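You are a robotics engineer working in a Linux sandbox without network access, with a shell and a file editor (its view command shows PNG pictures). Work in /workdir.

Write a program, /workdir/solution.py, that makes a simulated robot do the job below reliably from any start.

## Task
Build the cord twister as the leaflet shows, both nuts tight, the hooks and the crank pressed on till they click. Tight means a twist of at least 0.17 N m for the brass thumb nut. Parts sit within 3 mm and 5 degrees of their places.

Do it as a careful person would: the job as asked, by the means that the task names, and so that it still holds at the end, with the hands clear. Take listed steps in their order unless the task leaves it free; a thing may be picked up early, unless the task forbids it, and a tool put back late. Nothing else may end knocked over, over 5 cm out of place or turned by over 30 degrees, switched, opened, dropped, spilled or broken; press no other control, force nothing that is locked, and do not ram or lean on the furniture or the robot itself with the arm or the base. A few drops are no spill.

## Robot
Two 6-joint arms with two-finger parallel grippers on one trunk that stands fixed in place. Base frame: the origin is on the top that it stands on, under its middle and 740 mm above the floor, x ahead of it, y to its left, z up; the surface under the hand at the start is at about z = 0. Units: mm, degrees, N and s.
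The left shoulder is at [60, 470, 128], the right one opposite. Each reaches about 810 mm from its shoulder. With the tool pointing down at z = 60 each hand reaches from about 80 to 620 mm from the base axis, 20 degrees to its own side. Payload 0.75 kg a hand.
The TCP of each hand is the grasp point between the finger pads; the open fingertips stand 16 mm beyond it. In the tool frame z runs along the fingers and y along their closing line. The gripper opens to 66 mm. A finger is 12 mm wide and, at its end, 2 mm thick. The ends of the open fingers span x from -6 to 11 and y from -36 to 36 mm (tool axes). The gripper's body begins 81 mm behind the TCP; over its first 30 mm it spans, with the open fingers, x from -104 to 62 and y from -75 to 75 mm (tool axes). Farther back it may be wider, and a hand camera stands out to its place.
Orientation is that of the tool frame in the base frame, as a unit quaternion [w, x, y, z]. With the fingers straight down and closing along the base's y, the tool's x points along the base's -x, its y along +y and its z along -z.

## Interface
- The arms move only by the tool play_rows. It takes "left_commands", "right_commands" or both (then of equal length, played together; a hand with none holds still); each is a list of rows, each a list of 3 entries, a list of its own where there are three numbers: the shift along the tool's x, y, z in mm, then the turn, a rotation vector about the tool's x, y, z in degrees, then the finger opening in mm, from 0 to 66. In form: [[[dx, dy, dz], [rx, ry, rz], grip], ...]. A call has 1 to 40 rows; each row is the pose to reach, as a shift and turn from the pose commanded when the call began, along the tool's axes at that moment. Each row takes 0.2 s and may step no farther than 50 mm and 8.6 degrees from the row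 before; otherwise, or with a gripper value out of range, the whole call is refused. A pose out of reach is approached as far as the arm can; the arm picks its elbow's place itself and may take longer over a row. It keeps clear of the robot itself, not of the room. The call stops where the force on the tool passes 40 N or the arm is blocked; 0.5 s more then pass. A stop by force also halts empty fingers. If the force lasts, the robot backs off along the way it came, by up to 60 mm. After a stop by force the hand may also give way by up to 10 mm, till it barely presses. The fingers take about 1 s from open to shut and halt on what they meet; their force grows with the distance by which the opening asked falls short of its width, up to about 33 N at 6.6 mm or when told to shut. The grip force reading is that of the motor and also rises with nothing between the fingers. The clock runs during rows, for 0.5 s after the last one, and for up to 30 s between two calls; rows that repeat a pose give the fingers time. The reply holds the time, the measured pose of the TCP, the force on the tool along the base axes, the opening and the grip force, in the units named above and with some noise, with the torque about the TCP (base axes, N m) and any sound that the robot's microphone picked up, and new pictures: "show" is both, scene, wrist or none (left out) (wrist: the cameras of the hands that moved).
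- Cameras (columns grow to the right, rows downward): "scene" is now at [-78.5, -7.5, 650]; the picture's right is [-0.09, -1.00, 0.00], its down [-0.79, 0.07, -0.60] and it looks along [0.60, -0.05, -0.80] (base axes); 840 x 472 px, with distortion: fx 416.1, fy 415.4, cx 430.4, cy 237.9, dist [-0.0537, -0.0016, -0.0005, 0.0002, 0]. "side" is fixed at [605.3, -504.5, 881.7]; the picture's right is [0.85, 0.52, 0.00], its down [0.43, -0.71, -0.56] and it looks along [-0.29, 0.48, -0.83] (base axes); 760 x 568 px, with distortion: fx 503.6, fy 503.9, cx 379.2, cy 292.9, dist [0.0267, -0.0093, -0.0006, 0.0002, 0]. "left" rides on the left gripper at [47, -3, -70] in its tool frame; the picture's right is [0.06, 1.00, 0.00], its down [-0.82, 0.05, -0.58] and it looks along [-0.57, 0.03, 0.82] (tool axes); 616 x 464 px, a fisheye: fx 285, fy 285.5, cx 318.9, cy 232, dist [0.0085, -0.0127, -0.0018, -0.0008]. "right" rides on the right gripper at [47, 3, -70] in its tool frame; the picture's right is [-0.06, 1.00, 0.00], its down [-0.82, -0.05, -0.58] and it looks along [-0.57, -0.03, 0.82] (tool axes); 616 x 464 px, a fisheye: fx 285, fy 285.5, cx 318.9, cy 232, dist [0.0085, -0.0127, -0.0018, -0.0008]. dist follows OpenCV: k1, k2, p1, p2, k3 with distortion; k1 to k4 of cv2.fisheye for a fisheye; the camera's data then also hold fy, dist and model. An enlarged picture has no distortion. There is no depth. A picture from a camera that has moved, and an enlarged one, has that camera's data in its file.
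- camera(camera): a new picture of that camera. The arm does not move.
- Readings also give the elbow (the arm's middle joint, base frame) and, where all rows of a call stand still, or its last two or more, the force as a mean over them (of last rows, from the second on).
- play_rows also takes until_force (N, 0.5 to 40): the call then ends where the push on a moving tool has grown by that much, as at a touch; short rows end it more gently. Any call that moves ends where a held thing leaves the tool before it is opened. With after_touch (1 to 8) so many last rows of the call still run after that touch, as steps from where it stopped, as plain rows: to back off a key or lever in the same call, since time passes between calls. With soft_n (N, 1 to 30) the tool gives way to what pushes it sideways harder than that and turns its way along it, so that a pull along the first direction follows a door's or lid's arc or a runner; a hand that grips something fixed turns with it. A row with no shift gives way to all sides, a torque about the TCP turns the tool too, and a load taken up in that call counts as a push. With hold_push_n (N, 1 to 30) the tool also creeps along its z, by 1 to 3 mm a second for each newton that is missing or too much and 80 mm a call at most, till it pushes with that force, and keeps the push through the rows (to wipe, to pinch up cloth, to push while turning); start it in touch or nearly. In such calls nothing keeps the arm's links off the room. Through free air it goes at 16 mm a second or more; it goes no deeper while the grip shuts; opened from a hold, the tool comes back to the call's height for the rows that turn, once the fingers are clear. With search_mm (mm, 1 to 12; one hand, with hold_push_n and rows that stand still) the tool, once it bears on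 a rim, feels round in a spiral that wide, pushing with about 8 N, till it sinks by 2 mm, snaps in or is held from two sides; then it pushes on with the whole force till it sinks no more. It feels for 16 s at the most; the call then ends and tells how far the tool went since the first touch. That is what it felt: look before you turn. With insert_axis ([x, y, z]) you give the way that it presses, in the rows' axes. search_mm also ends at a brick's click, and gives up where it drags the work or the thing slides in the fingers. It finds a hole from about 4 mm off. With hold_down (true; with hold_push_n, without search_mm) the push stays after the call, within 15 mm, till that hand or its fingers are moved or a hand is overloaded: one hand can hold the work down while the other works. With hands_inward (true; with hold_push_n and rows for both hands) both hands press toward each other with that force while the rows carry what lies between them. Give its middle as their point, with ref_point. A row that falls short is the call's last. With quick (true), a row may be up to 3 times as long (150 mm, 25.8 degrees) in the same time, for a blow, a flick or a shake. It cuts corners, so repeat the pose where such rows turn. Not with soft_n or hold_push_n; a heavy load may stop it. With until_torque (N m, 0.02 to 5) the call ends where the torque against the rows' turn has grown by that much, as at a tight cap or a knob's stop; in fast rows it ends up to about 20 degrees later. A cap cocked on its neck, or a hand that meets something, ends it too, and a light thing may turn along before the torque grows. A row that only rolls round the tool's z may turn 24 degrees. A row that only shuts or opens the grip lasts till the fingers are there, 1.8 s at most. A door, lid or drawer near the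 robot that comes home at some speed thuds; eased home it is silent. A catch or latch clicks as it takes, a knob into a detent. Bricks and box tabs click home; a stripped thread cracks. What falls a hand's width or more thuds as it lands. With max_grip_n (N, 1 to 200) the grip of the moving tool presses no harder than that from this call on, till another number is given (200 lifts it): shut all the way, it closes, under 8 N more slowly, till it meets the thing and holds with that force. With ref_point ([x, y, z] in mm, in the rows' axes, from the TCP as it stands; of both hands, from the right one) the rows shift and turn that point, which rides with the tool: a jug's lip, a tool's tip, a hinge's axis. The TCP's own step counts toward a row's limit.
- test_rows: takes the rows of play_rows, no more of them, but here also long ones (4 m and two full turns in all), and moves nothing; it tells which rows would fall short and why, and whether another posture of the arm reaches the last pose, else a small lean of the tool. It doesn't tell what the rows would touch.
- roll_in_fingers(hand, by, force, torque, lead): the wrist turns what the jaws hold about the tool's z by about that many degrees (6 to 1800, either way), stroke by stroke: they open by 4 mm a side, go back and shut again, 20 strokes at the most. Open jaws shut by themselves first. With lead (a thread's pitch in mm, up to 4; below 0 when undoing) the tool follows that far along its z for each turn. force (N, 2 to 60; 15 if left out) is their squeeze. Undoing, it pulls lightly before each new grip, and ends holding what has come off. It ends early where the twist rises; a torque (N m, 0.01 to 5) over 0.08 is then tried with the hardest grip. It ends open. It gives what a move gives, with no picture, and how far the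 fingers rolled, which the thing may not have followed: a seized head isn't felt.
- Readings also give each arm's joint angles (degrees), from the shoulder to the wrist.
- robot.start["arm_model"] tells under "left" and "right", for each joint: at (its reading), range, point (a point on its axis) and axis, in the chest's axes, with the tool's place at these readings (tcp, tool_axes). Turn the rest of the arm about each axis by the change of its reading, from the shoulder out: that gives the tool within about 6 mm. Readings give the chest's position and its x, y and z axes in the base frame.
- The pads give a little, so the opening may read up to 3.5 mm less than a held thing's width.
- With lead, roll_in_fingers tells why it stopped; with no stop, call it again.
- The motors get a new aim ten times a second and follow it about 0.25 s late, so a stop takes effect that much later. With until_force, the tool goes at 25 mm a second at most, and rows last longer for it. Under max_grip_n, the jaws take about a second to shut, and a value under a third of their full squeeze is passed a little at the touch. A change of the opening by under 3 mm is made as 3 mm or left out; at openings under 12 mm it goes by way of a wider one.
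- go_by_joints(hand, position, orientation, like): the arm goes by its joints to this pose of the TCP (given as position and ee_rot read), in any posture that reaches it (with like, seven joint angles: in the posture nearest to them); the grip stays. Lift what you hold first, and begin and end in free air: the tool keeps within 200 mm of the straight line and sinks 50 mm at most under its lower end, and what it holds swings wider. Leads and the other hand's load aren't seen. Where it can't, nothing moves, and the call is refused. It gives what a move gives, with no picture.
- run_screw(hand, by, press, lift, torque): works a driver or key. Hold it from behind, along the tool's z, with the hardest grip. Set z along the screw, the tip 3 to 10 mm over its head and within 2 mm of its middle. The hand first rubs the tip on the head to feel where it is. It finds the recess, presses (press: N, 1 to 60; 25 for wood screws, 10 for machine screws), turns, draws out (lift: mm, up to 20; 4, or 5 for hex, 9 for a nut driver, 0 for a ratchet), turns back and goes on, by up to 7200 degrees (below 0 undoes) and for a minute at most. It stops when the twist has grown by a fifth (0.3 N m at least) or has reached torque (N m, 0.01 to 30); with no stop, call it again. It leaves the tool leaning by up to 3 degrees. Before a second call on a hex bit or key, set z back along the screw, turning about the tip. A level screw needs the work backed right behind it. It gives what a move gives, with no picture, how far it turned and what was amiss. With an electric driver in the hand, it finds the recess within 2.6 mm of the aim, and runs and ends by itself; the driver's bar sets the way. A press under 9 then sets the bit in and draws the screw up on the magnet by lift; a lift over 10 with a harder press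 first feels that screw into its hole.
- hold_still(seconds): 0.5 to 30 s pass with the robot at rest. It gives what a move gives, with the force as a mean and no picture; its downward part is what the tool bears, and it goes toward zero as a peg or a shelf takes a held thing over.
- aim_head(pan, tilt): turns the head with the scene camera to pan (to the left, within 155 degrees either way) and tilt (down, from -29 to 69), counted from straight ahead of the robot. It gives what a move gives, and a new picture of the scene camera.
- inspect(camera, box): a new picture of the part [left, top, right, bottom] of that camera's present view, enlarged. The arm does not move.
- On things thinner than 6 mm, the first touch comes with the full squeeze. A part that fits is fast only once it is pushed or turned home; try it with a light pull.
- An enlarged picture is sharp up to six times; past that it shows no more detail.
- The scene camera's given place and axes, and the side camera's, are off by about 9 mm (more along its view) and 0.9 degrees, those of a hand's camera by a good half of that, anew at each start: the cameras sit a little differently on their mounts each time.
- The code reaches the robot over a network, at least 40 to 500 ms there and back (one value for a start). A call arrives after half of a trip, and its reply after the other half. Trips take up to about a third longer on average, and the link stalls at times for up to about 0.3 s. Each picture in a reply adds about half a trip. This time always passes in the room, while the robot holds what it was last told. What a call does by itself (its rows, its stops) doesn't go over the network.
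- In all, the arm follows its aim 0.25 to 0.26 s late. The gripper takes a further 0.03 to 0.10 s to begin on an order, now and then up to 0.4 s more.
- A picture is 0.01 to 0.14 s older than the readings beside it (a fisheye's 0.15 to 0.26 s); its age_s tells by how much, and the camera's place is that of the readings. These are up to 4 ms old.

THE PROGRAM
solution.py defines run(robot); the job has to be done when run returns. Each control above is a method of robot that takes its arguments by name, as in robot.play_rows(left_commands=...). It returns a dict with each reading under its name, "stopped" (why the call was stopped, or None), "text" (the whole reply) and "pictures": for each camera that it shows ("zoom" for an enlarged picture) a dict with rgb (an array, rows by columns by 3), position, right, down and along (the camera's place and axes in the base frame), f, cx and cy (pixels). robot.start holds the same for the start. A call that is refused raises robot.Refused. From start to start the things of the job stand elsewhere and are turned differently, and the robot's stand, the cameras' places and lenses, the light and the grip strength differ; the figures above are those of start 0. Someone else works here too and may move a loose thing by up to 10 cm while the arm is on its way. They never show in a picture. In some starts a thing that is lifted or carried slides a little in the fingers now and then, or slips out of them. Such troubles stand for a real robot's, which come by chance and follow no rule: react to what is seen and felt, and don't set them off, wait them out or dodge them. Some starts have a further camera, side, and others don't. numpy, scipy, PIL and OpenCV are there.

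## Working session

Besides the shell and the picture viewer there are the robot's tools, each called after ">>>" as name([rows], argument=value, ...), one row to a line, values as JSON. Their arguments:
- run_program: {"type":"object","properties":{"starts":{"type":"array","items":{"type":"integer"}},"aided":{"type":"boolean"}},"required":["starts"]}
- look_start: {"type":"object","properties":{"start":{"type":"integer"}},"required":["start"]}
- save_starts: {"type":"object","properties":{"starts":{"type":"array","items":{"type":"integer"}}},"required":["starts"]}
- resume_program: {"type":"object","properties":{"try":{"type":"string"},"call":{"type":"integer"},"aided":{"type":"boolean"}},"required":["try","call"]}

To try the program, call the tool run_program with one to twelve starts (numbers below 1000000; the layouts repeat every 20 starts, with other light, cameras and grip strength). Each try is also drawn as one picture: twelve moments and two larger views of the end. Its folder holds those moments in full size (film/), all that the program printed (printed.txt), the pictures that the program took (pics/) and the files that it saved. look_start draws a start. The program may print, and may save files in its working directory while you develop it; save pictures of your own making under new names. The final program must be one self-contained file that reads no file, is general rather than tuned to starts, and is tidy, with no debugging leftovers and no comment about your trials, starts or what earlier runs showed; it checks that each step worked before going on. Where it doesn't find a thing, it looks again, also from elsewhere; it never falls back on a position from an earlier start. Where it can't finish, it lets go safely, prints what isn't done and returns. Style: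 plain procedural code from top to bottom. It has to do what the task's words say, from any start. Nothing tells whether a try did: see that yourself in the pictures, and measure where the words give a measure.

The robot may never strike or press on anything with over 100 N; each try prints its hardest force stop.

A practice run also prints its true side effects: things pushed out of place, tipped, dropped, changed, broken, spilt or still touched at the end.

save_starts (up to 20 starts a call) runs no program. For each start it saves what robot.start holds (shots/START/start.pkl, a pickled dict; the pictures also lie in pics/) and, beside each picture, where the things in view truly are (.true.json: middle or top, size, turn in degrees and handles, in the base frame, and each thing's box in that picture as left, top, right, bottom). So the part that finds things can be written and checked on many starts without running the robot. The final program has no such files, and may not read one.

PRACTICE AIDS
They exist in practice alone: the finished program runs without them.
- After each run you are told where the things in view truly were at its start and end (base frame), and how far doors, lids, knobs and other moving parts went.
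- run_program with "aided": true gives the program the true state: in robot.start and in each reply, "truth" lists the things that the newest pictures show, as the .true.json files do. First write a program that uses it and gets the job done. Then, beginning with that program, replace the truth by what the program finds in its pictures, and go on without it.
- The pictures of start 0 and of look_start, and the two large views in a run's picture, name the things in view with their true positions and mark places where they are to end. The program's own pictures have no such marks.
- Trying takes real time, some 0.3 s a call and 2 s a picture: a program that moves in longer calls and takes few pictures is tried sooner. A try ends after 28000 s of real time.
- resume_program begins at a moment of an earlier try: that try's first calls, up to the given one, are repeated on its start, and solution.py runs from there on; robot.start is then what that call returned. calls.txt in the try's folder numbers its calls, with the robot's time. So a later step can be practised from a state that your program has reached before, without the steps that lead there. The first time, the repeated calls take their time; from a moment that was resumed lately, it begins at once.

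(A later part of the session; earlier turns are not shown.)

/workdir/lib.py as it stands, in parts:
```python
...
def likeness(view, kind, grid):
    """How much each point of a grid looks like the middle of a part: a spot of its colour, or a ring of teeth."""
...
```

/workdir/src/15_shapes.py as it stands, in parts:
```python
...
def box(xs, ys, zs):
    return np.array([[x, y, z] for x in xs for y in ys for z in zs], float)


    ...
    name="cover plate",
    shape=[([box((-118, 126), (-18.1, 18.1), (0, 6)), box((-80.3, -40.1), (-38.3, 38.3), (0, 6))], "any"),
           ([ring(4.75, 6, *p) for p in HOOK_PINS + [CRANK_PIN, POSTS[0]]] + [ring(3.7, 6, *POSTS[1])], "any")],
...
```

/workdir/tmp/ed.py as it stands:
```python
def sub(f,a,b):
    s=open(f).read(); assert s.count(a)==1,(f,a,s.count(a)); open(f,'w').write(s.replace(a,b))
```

View /workdir/tmp/m.png

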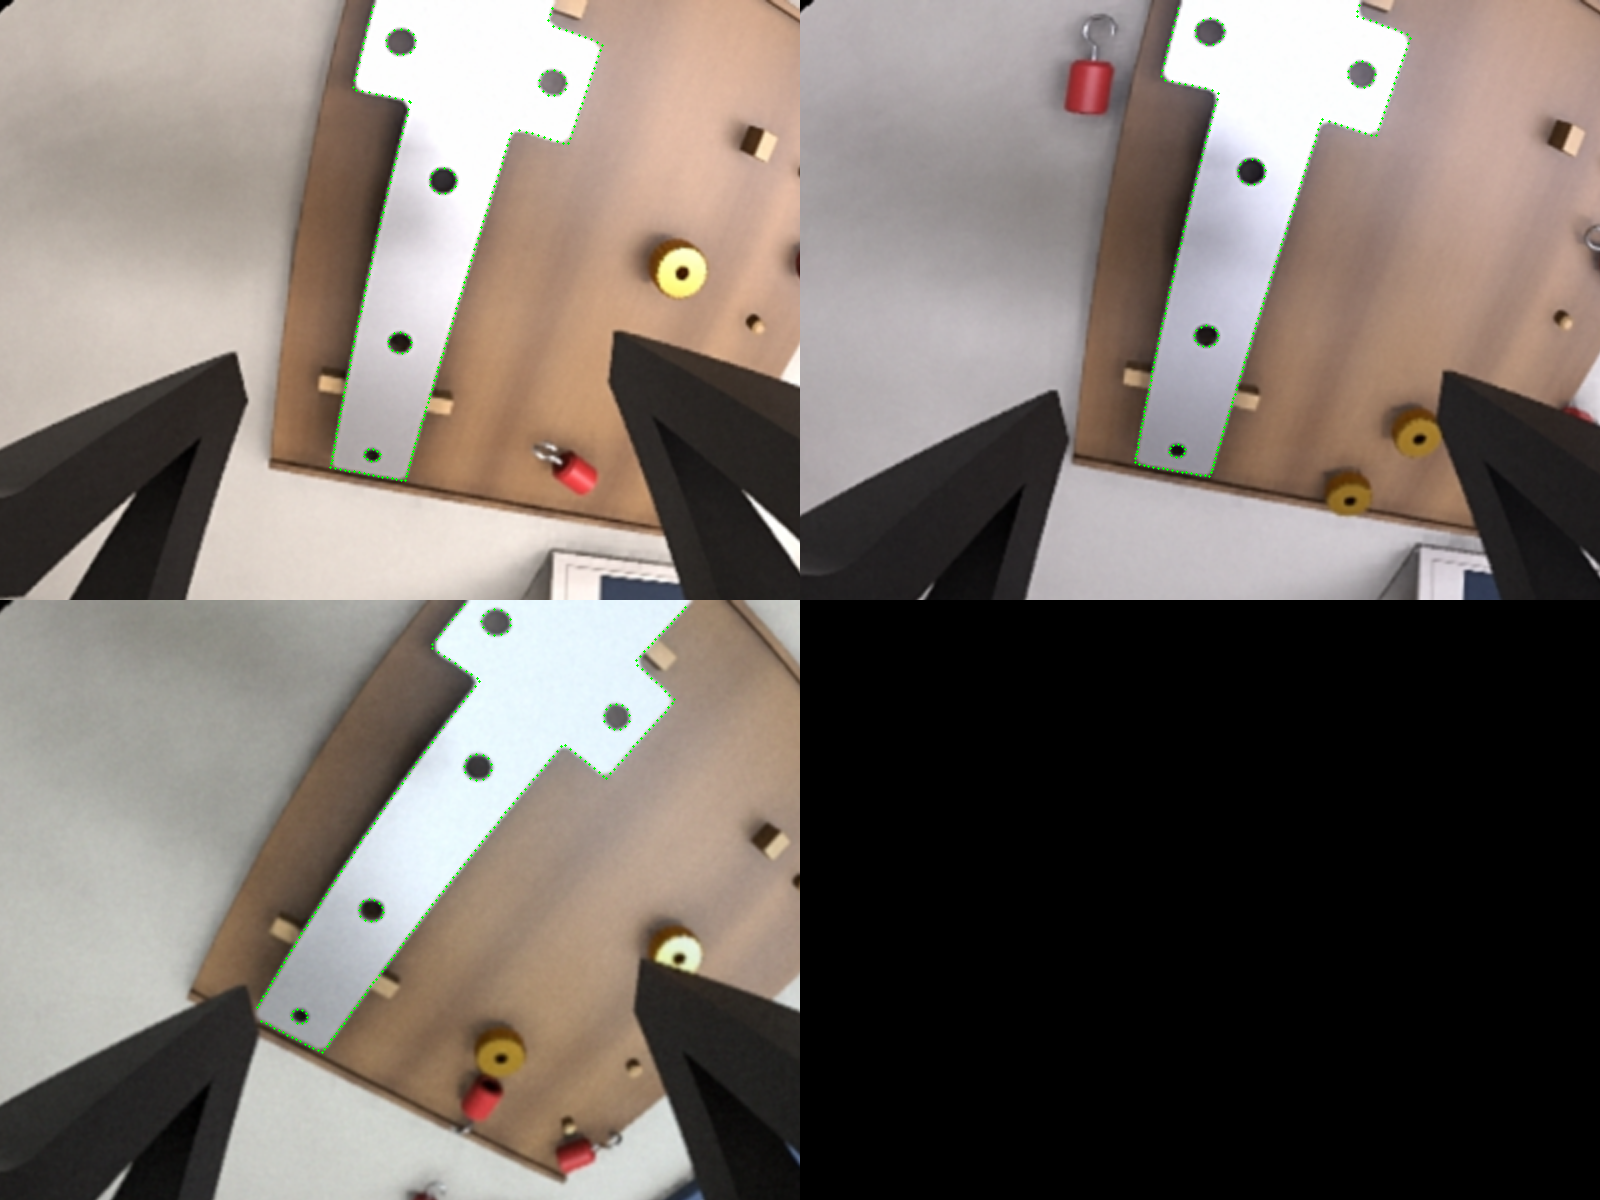

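```bash
cd /workdir && python3 - <<'E'
exec(open('tmp/ed.py').read())
sub('src/15_shapes.py','box((-118, 126), (-18.1, 18.1), (0, 6)), box((-80.3, -40.1), (-38.3, 38.3), (0, 6))','box((-118, 126), (-18.1, 18.1), (6,)), box((-80.3, -40.1), (-38.3, 38.3), (6,))')
E
cat dev/t6.py dev/t7.py dev/t8.py dev/t9.py
```

```text
def main(robot):
    job=load_state(robot,"/workdir/runs/012_start0/s1.pkl")
    for s in job.sightings: s.fit.in_camera=s.fit.in_camera@pose((0,0,1))
    solve_calibration(job)
    arm=job.arms[0]; arm.aim=arm.q.copy()
    for name,p,pin in (("orange gear",(434,360,8),HOOK_PINS[0]),("orange gear",(449,138,3),HOOK_PINS[1]),("black gear",(317,280,8),CRANK_PIN)):
        shape=SHAPES[name]; pitch=10 if name[0]=="b" else 0
        set_opening(arm,24)
        travel(arm,camera_at(arm,np.array(p),150,180,20),90); v=look(arm)
        f=max((track(v,shape,pose(p,rot(t)@rot(EZ*a)),(3,3,3,4,4,8),(6,4,3,2)) for a in (0,8,15,22) for t in ((0,0,0),(14,0,0),(-14,0,0),(0,14,0))),key=lambda f:f.support)
        f=track(zoom(v,apply(f.pose,[0,0,8]),60),shape,f.pose,(2,2,4,3,3,5),(3,2,1.2,1)); T=f.pose
        print(name,"%.2f"%f.support,T[:3,3],angle_between(T[:3,2],EZ))
        H=pose(apply(T,[0,0,14]),turn_onto(EZ,T[:3,2])@downward(180,pitch))
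        n=robot.n; line_up(arm,H,32,1.2); P(arm,"hover %d"%(robot.n-n),H)
        print(lower(arm,H[2,3]),end=" "); P(arm,"low",H)
        close_fingers(arm); P(arm,"shut",H)
        held=inv(hand_pose(arm))@T
        G=job.bed@pose((*pin,WASHER_TOP)); H=pose(apply(G,[0,0,12]),downward(125,pitch))
        travel(arm,shifted(H,EZ*55),90); v=look(arm)
        bed=bed_now(job,v,[apply(hand_pose(arm)@held,cylinder(25,0,12))]); held=in_hand(arm,name,held,v,60)
        per=20 if name[0]=="b" else 30; T=hand_pose(arm)@held
        want=heading(bed[:,0])+(0 if name[0]=="b" else wrap(-176+25,30))
        goal=pose(apply(bed,[*pin,30]),rot(EZ*(heading(T[:,0])+wrap(want-heading(T[:,0]),per)))); H=goal@inv(held)
        n=robot.n; line_up(arm,H,12); P(arm,"hover %d"%(robot.n-n),H)
        print(lower(arm,H[2,3]-4),end=" "); P(arm,"low",H)
        press(arm,6); P(arm,"press",H)
        set_opening(arm,arm.width+12); P(arm,"open",H)
        move(arm,shifted(hand_pose(arm),EZ*50)); look(arm)
    park(arm); save_state(job,"s1.pkl")
    arm=job.arms[1]; arm.aim=arm.q.copy(); set_opening(arm,54); name="plate"
    T=flat_pose(329.5,-373.8,14.4,-5.5)
    travel(arm,camera_at(arm,apply(T,[0,0,0]),190,90,0),90); v=look(arm)
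    f=track(v,SHAPES[name],T,(3,3,3,1,1,2),(6,4,3,2)); T=f.pose; print(name,"%.2f"%f.support,untwist(T))
    H=T@pose((-3,0,-4),downward(180))
    line_up(arm,H,25,1.2); P(arm,"hover",H); lower(arm,H[2,3]); P(arm,"low",H); close_fingers(arm); P(arm,"shut",H)
    held=inv(hand_pose(arm))@T
    G=job.bed@pose((0,0,STUD_TOP)); travel(arm,shifted(G@inv(held),EZ*25),90); v=look(arm); P(arm,"carried")
    f=track(v,SHAPES[name],hand_pose(arm)@held,(3,3,3,3,3,3),(8,6,4,3,2)); new=inv(hand_pose(arm))@f.pose; print("held %.2f"%f.support,untwist(inv(held)@new),np.sqrt(np.diag(inv(f.information)))); held=new
    bed=bed_now(job,v,[apply(f.pose,p) for p in SHAPES[name][0][0]])
    H=bed@pose((0,0,STUD_TOP))@inv(held)
    n=robot.n; line_up(arm,H,12,0.9,apply(held,[(*p,0) for p in POSTS])); P(arm,"hover %d"%(robot.n-n),H); look(arm)
    print(lower(arm,H[2,3]-4),end=" "); P(arm,"low",H)
    press(arm,8,15); P(arm,"press",H); look(arm)
    set_opening(arm,arm.width+10); P(arm,"open",H)
    move(arm,shifted(hand_pose(arm),EZ*70)); look(arm); save_state(job,"s2.pkl")
def main(robot):
    job=load_state(robot,"/workdir/runs/014_start0/s2.pkl")
    arm=job.arms[1]; name="nut"; shape=SHAPES[name]; p=np.array([331.5,-270.5,7])
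    set_opening(arm,42)
    travel(arm,camera_at(arm,p,150,180,20),90); v=look(arm)
    f=track(v,shape,flat_pose(*p),(3,3,3,2,2,.1),(6,4,3,2)); f=track(zoom(v,apply(f.pose,[0,0,8]),50),shape,f.pose,(2,2,4,3,3,.1),(3,2,1.2,1)); T=f.pose
    print(name,"%.2f"%f.support,T[:3,3],angle_between(T[:3,2],EZ))
    H=pose(apply(T,[0,0,4]),downward(180))
    line_up(arm,H,25,.7); lower(arm,H[2,3]); P(arm,"low",H); close_fingers(arm); P(arm,"shut",H)
    held=inv(hand_pose(arm))@T
    G=job.bed@pose((*POSTS[0],STUD_TOP)); H=pose(apply(G,[0,0,4]),downward(240))
    travel(arm,shifted(H,EZ*30),90); v=look(arm)
    bed=bed_now(job,v,[apply(job.bed@pose((0,0,POST_TOP)),p) for p in SHAPES["plate"][0][0]]); held=in_hand(arm,name,held,v,40,spread=(2,2,2,3,3,.1))
    H=pose(apply(bed,[*POSTS[0],STUD_TOP])-H[:3,:3]@held[:3,3],H[:3,:3])
    line_up(arm,H,12,.5); P(arm,"hover",H); lower(arm,H[2,3]-2); P(arm,"low",H); press(arm,5); P(arm,"press",H); look(arm)
    save_state(job,"s1.pkl")
    for k in range(4):
        r=robot.roll_in_fingers(hand="right",by=1800,lead=1.0,torque=0.22,force=15); take_reading(arm,r); arm.aim=arm.q.copy(); arm.opening=arm.width
        P(arm,"roll",H); print(r["stopped"],[k for k in r if "left" not in k and "right" not in k],r["right_ft_torque"],r["right_joint angles"],r["text"][-300:] if k==0 else ""); look(arm)
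        if r["stopped"]: break
    move(arm,shifted(hand_pose(arm),EZ*50)); v=look(arm); zoom(v,apply(bed,[*POSTS[0],45]),50)
    save_state(job,"s2.pkl")
def roll(arm,angle,step,**o):
    n=int(abs(angle)/step)+1
    rows=[[[0,0,0],[0,0,float(a)],float(arm.opening)] for a in np.linspace(0,angle,n+1)[1:]]
    take_reading(arm,arm.robot.play_rows(**{arm.side+"_commands":rows},**o))
    arm.aim[5]+=angle
    if arm.reply["stopped"]: arm.aim=arm.q.copy()
def nut(robot):
    t=min((t for t in robot.truth if "nut" in t["name"]),key=lambda t:t["centre"][0]); return t["centre"],t["yaw"],t["tilt"]
def main(robot):
    job=load_state(robot,"/workdir/runs/016_start0/s1.pkl")
    arm=job.arms[1]
    post=apply(job.bed,[*POSTS[0],42])
    H=hand_pose(arm); H=pose(post+H[:3,0]*3.5,downward(heading(H[:,0])))
    line_up(arm,H,4,.5); lower(arm,H[2,3],0.5); P(arm,"low",H); look(arm); print(nut(robot))
    for k in range(3):
        close_fingers(arm,15); q0=arm.q[5]; w=arm.width
        roll(arm,150-arm.aim[5],8,until_torque=0.1); P(arm,"roll %.0f"%(arm.q[5]-q0)); print(w,arm.reply["stopped"],arm.reply["right_ft_torque"],arm.reply["right_grasp_force"])
        st=arm.reply["stopped"]
        look(arm); print(nut(robot),arm.reply["right_ft_torque"])
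        if st: break
        set_opening(arm,32); roll(arm,-150-arm.aim[5],22)
    save_state(job,"s1.pkl")
    close_fingers(arm)
    for k in range(16):
        roll(arm,2.0,2.5); take_reading(arm,robot.hold_still(seconds=.5)); t=arm.reply["right_ft_torque"][2]; tx=txt(arm); look(arm); print("%.1f %.1f"%(arm.aim[5],arm.q[5]),t,nut(robot)[1],tx)
        if abs(t)>1.0: break
def main(robot):
    job=load_state(robot,"/workdir/runs/014_start0/s2.pkl")
    arm=job.arms[1]; name="hook"; shape=SHAPES[name]; p=np.array([308,-216,15.]); wire=103
    set_opening(arm,32)
    travel(arm,camera_at(arm,p,150,180,20),90); v=look(arm)
    f=track(v,shape,lying(p,wire,0,(0,0,20)),(3,3,3,4,4,.1),(8,6,4,3,2)); f=track(zoom(v,apply(f.pose,[0,0,15]),55),shape,f.pose,(2,2,3,4,4,.1),(3,2,1.2,1)); T=f.pose
    print(name,"%.2f"%f.support,apply(T,[0,0,12]),T[:3,2])
    H=pose(apply(T,[0,0,12]),downward(heading(T[:,2]),45))@pose((0,0,2.5))
    travel(arm,shifted(H,EZ*30),90); look(arm)
    line_up(arm,H,22,1.0); lower(arm,H[2,3],1); P(arm,"low",H); look(arm); close_fingers(arm); P(arm,"shut",H)
    held=inv(hand_pose(arm))@T
    pin=apply(job.bed,[*HOOK_PINS[0],STUD_TOP])
    def target(pin,held,yaw):
        R=downward(yaw,-45); R=turn_onto(R@held[:3,2],EZ)@R
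        return pose(pin-R@held[:3,3],R)
    H=target(pin,held,100); print(joints_for(arm,H))
    move(arm,shifted(hand_pose(arm),EZ*110)); travel(arm,shifted(H,EZ*30),130); v=look(arm)
    bed=bed_now(job,v,[apply(job.bed@pose((0,0,POST_TOP)),p) for p in SHAPES["plate"][0][0]]); held=in_hand(arm,name,held,v,40,(0,0,14),spread=(2,2,2,4,4,.1))
    H=target(apply(bed,[*HOOK_PINS[0],STUD_TOP]),held,100)
    line_up(arm,H,12,.6,[held[:3,3]]); P(arm,"hover",H); look(arm); lower(arm,H[2,3]-3); P(arm,"low",H); look(arm); print(near(robot,name,pin))
    save_state(job,"s1.pkl")
    for F in (4,10,16,22,28):
        press(arm,F); P(arm,"press %d"%F,H); print(snd(arm)); c="click" in arm.reply["text"]; look(arm); print(near(robot,name,pin))
        if c: break
    set_opening(arm,28); move(arm,shifted(hand_pose(arm),EZ*60)); v=look(arm); zoom(v,pin,60); print(near(robot,name,pin))
    save_state(job,"s2.pkl")
```

```bash
cd /workdir && ls && wc -l src/* dev/* && cat build.sh
```

```text
__pycache__
build.sh
dbg.py
dev
dev0.py
kin.py
lib.py
mont.py
pics
plot.py
py
runs
shots
solution.py
src
start0
tmp
vis0.py
    7 src/00_head.py
   82 src/10_geom.py
  123 src/15_shapes.py
  156 src/20_arm.py
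   80 src/25_moves.py
   83 src/27_room.py
   36 src/30_cam.py
  183 src/35_track.py
   82 src/37_maps.py
  116 src/40_calib.py
   26 src/45_find.py
   44 dev/log.py
   17 dev/t1.py
    9 dev/t10.py
   22 dev/t11.py
   34 dev/t2.py
   17 dev/t3.py
   30 dev/t4.py
   17 dev/t5.py
   45 dev/t6.py
   22 dev/t7.py
   26 dev/t8.py
   26 dev/t9.py
 1283 total
#!/bin/bash
# build.sh [extra files]: library plus extra files -> solution.py
cd /workdir; cat src/[0-8]*.py > lib.py; cat lib.py "$@" > solution.py
```

```bash
cd /workdir && cat src/00* src/10* src/15*
```

```text
from types import SimpleNamespace

import cv2
import numpy as np
from scipy.optimize import least_squares
from scipy.spatial.transform import Rotation

# ---------------------------------------------------------------- geometry

EX, EY, EZ = np.eye(3)
inv = np.linalg.inv
norm = np.linalg.norm


def rot(vector):
    """Rotation matrix of a rotation vector in degrees."""
    return cv2.Rodrigues(np.radians(np.asarray(vector, float)))[0]


def rotvec(R):
    return Rotation.from_matrix(R).as_rotvec(degrees=True)


def pose(p=(0, 0, 0), R=np.eye(3)):
    T = np.eye(4)
    T[:3, :3], T[:3, 3] = R, p
    return T


def twist(x):
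    return pose(x[:3], rot(x[3:]))


def untwist(T):
    return np.r_[T[:3, 3], rotvec(T[:3, :3])]


def apply(T, points):
    return np.asarray(points, float) @ T[:3, :3].T + T[:3, 3]


def unit(v):
    return v / np.maximum(norm(v, axis=-1, keepdims=True), 1e-12)


def wrap(angle, period=360.0):
    return (angle + period / 2) % period - period / 2


def heading(v):
    return np.degrees(np.arctan2(v[1], v[0]))


def angle_between(a, b):
    return np.degrees(np.arctan2(norm(np.cross(a, b)), np.dot(a, b)))


def angle_about(axis, a, b):
    return np.degrees(np.arctan2(np.cross(a, b) @ axis, a @ b - (a @ axis) * (b @ axis)))


def turn_onto(a, b):
    """The smallest rotation that takes direction a to direction b."""
    return rot(unit(np.cross(a, b)) * angle_between(a, b))


def orthonormal(columns):
    u, _, v = np.linalg.svd(np.array(columns, float).T)
    return u @ v


def flat_pose(x, y, z=0.0, yaw=0.0):
    return pose((x, y, z), rot(EZ * yaw))


def shifted(T, offset):
    return pose(T[:3, 3] + offset, T[:3, :3])


def blend(A, B, s):
    turn = rotvec(A[:3, :3].T @ B[:3, :3])
    return pose(A[:3, 3] + s * (B[:3, 3] - A[:3, 3]), A[:3, :3] @ rot(s * turn))


def downward(yaw, pitch=0.0):
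    """Hand pointing down, its camera on the side `yaw`; pitch lowers the camera's side."""
    return rot(EZ * yaw) @ rot(EY * pitch) @ np.diag([1.0, -1.0, -1.0])



# ---------------------------------------------------------------- shapes
# A shape is a list of layers: convex pieces, and the colour channel in which they are bright.
# Each layer hides those before it; one without a channel does nothing else.

def ring(radius, z, x=0.0, y=0.0, count=24):
    angles = np.arange(count) * 2 * np.pi / count
    return np.stack([x + radius * np.cos(angles), y + radius * np.sin(angles), np.full(count, z)], 1)


def cylinder(radius, low, high, x=0.0, y=0.0):
    return np.vstack([ring(radius, low, x, y), ring(radius, high, x, y)])


def box(xs, ys, zs):
    return np.array([[x, y, z] for x in xs for y in ys for z in zs], float)


def lathe(profile, x=0.0, y=0.0):
    return np.vstack([ring(radius, z, x, y) for radius, z in profile])


def gear(teeth):
    hub = 1.25 * teeth - 2.9
    tooth = np.vstack([box((hub - 1, hub + 2.2), (-1.7, 1.7), (2, 10)), box((hub - 1, hub + 5.2), (-0.3, 0.3), (0, 12))])
    return [cylinder(hub, 0, 12)] + [tooth @ rot(EZ * 360 * k / teeth).T for k in range(teeth)]


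def knurl(count, profile):
    ridge = np.array([rot(EZ * side * 180 / count) @ [radius * (0.93 if side else 1), 0, z]
                      for radius, z in profile for side in (-1, 0, 1)])
    return [lathe([(0.93 * radius, z) for radius, z in profile])] + [ridge @ rot(EZ * 360 * k / count).T for k in range(count)]


def lattice(xs, ys, zs, spacing=14):
    return box(*(np.linspace(low, high, int((high - low) / spacing) + 2) for low, high in (xs, ys, zs)))


WHITE_PINS = [(-45.0, 0.0), (15.8, 0.0)]
HOOK_PINS = [(-60.2, 26.33), (-60.2, -26.33), (-14.6, 0.0)]
CRANK_PIN = (53.7, 0.0)
PINS = WHITE_PINS + HOOK_PINS + [CRANK_PIN]
POSTS = [(-106.0, 0.0), (114.0, 0.0)]
WASHER_TOP, PIN_TOP, POST_TOP, PLATE_TOP, THREAD_START, STUD_TOP = 18.0, 29.0, 31.5, 37.5, 43.5, 52.0

SLAB = np.vstack([box((-129.6, 129.6), (-57.5, 57.5), (1, 14.3)), box((-127, 127), (-55, 55), (17,))])
BED = [([SLAB], "bed"),
       ([ring(9.2, WASHER_TOP, *p) for p in PINS] + [ring(8.1, POST_TOP, *p) for p in POSTS], "steel"),
       ([cylinder(3.5, 18, PIN_TOP, *p) for p in PINS] + [cylinder(4, POST_TOP, STUD_TOP, *p) for p in POSTS], None)]
BED_COLUMNS = ([(x, 0, 58, 17) for x in range(-80, 81, 40)] + [(*p, 3, PIN_TOP) for p in PINS]
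               + [(*p, 8, POST_TOP) for p in POSTS] + [(*p, 3, STUD_TOP) for p in POSTS])

TOOTH_RIDGES = [box((10, 17.1), (-0.35, 0.35), (12,)) @ rot(EZ * 30 * k).T for k in range(12)]
NUT_PROFILE = [(11.2, 4), (12.1, 5), (12.1, 13), (11.2, 14)]
WIRE_PATH = np.array([(0, 0, 20.9), (0, 0, 25), (0, 3.7, 28.7), (0, 4.9, 31.5), (0, 4.7, 34.3), (0, 2.9, 36.7),
                      (0, 0, 37.6), (0, -2.9, 36.7), (0, -4.7, 34.3), (0, -5, 32)])
BEAD = 0.95 * unit(box(*[(-1, 0, 1)] * 3))
WIRE = [np.vstack([a + BEAD, b + BEAD]) for a, b in zip(WIRE_PATH, WIRE_PATH[1:])]
SHAFT = lathe([(4, 12), (4, 32), (2, 34)])
CRANK_ARM = np.vstack([box((5, 36), (-5, 5), (14, 18)), box((5, 35), (-6, 6), (14, 18)), box((5, 35), (-5, 5), (13, 19))])

UPRIGHT = [np.eye(3)]
ASKEW = [rot(rot(EZ * way) @ EX * tilt) @ rot(EZ * way / 7) for tilt in (16, 38) for way in range(tilt, 360, 60)]
LYING = [rot(EZ * way) @ rot(EY * 90) for way in range(0, 360, 30)]

# A kind of part, in a frame at the bottom of its bore:
#   columns  upright cylinders (x, y, radius, top) that hold it
#   paint    the channel that shows it, as a spot of radius `spot` round the point `middle`
#   rests    the ways in which it may lie, and size how much of the table a close view of it takes in
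#   period   the turn after which it looks the same
#   grip     the point that the pads hold, the tips reaching `depth` beyond it
#   width    what the fingers read there, and opening how far they open for it
#   entry    the height at which its bore meets its pin, and seat where it ends

WHITE_GEAR = SimpleNamespace(
    name="white gear", shape=[([ring(12.1, 12, count=36)] + TOOTH_RIDGES, "light"), ([ring(3.25, 12)], "dark")],
    columns=[(0, 0, 17.5, 12)],
    paint="white paint", spot=12, middle=(0, 0, 11), rests=UPRIGHT + ASKEW, size=65, period=30,
    grip=(0, 0, 6), depth=2.5, width=32.2, opening=48, entry=PIN_TOP, seat=WASHER_TOP)
ORANGE_GEAR = SimpleNamespace(
    name="orange gear", shape=[(gear(12), "orange"), ([SHAFT], "any")], columns=[(0, 0, 17.5, 12), (0, 0, 4, 34)],
    paint="orange paint", spot=15, middle=(0, 0, 7), rests=UPRIGHT + ASKEW, size=65, period=30,
    grip=(0, 0, 20), depth=4.5, width=6.4, opening=26, entry=PIN_TOP, seat=WASHER_TOP)
BLACK_GEAR = SimpleNamespace(
    name="black gear", shape=[(gear(18), "dark"), ([SHAFT], "any")], columns=[(0, 0, 25, 12), (0, 0, 4, 34)],
    paint="black paint", spot=22, middle=(0, 0, 7), rests=UPRIGHT + ASKEW, size=80, period=20,
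    grip=(0, 0, 20), depth=4.5, width=6.4, opening=26, entry=PIN_TOP, seat=WASHER_TOP)
PLATE = SimpleNamespace(
    name="cover plate",
    shape=[([box((-118, 126), (-18.1, 18.1), (6,)), box((-80.3, -40.1), (-38.3, 38.3), (6,))], "any"),
           ([ring(4.75, 6, *p) for p in HOOK_PINS + [CRANK_PIN, POSTS[0]]] + [ring(3.7, 6, *POSTS[1])], "any")],
    columns=[(x, 0, 18, 6) for x in range(-100, 109, 16)] + [(-60, 20, 20, 6), (-60, -20, 20, 6)],
    paint=None, spot=40, middle=(0, 0, 6), rests=UPRIGHT, size=300, period=360,
    grip=(-3, 0, 3), depth=5, width=35.2, opening=54, entry=STUD_TOP, seat=POST_TOP)
NUT = SimpleNamespace(
    name="thumb nut", shape=[(knurl(24, NUT_PROFILE), "any"), (knurl(24, NUT_PROFILE[2:3]), "any"),
                             (knurl(24, NUT_PROFILE[3:]), "any"), ([ring(3.25, 14)], "dark")],
    columns=[(0, 0, 12, 14)],
    paint="brass", spot=11, middle=(0, 0, 9), rests=UPRIGHT + ASKEW, size=55, period=15,
    grip=(0, 0, 9), depth=5, width=22.7, opening=38, entry=STUD_TOP, seat=THREAD_START)
HOOK = SimpleNamespace(
    name="hook", shape=[([lathe([(7, 0), (8, 1), (8, 18), (6, 20)])], "red"), ([ring(8, 18)], "any"),
                        ([ring(6, 20)], "any"), (WIRE, "any")],
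    columns=[(0, 0, 8, 39)],
    paint="red paint", spot=9, middle=(0, 0, 10), rests=[R @ rot(EZ * roll) for R in LYING + UPRIGHT for roll in (0, 180)],
    size=70, period=360,
    grip=(0, 0, 12), depth=2.5, width=14.5, opening=30, entry=STUD_TOP, seat=PLATE_TOP)
CRANK = SimpleNamespace(
    name="crank", shape=[([lathe([(8, 0), (9, 1), (9, 18), (7, 20)]), CRANK_ARM], "dark"),
                         ([lathe([(5, 19), (7.5, 26), (7.5, 37.5), (6.8, 39.3), (5, 40)], 30)], "any")],
    columns=[(0, 0, 9, 20), (17, 0, 7, 19), (30, 0, 7.5, 40)],
    paint="black paint", spot=10, middle=(1, 0, 11), size=105, period=360,
    rests=[rot(EZ * more) @ R @ rot(EZ * side) for R in LYING for more in (0, 10, 20) for side in (90, -90)],
    grip=(30, 0, 32), depth=2.5, width=13.6, opening=28, entry=STUD_TOP, seat=PLATE_TOP)

FINGER = np.array([[-39, 9.5, -100], [-5, 0, 0], [5, 0, 0], [5, 1.9, 0], [13.5, 21, -42], [17, 24, -53],
                   [17, 45, -58], [8, 90, -70], [-20, 90, -95]])
FINGER_EDGES = np.array([[[4.9, 0, 0], [-4.9, 0, 0]], [[-4.9, 0, 0], [-15.3, 2.9, -30]],
                         [[4.9, 1.9, 0], [8.2, 9.1, -16]]])
FINGER_POINTS = np.array([[x, y, -h] for h in (0, 4, 8, 13, 19, 26, 35, 46, 60, 75)
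                          for x in np.linspace(-5 - 0.45 * h, 5 + 0.2 * h, 4) for y in (0.1 * h, 2 + 0.45 * h)])
HAND_BODY = np.vstack([lattice((-30, 20), (-76, 76), (-112, -88)), lattice((38, 58), (-12, 12), (-106, -88)),
                       lattice((-112, -60), (-28, 28), (-150, -111)), lattice((-40, 40), (-40, 40), (-250, -130), 45)])
```

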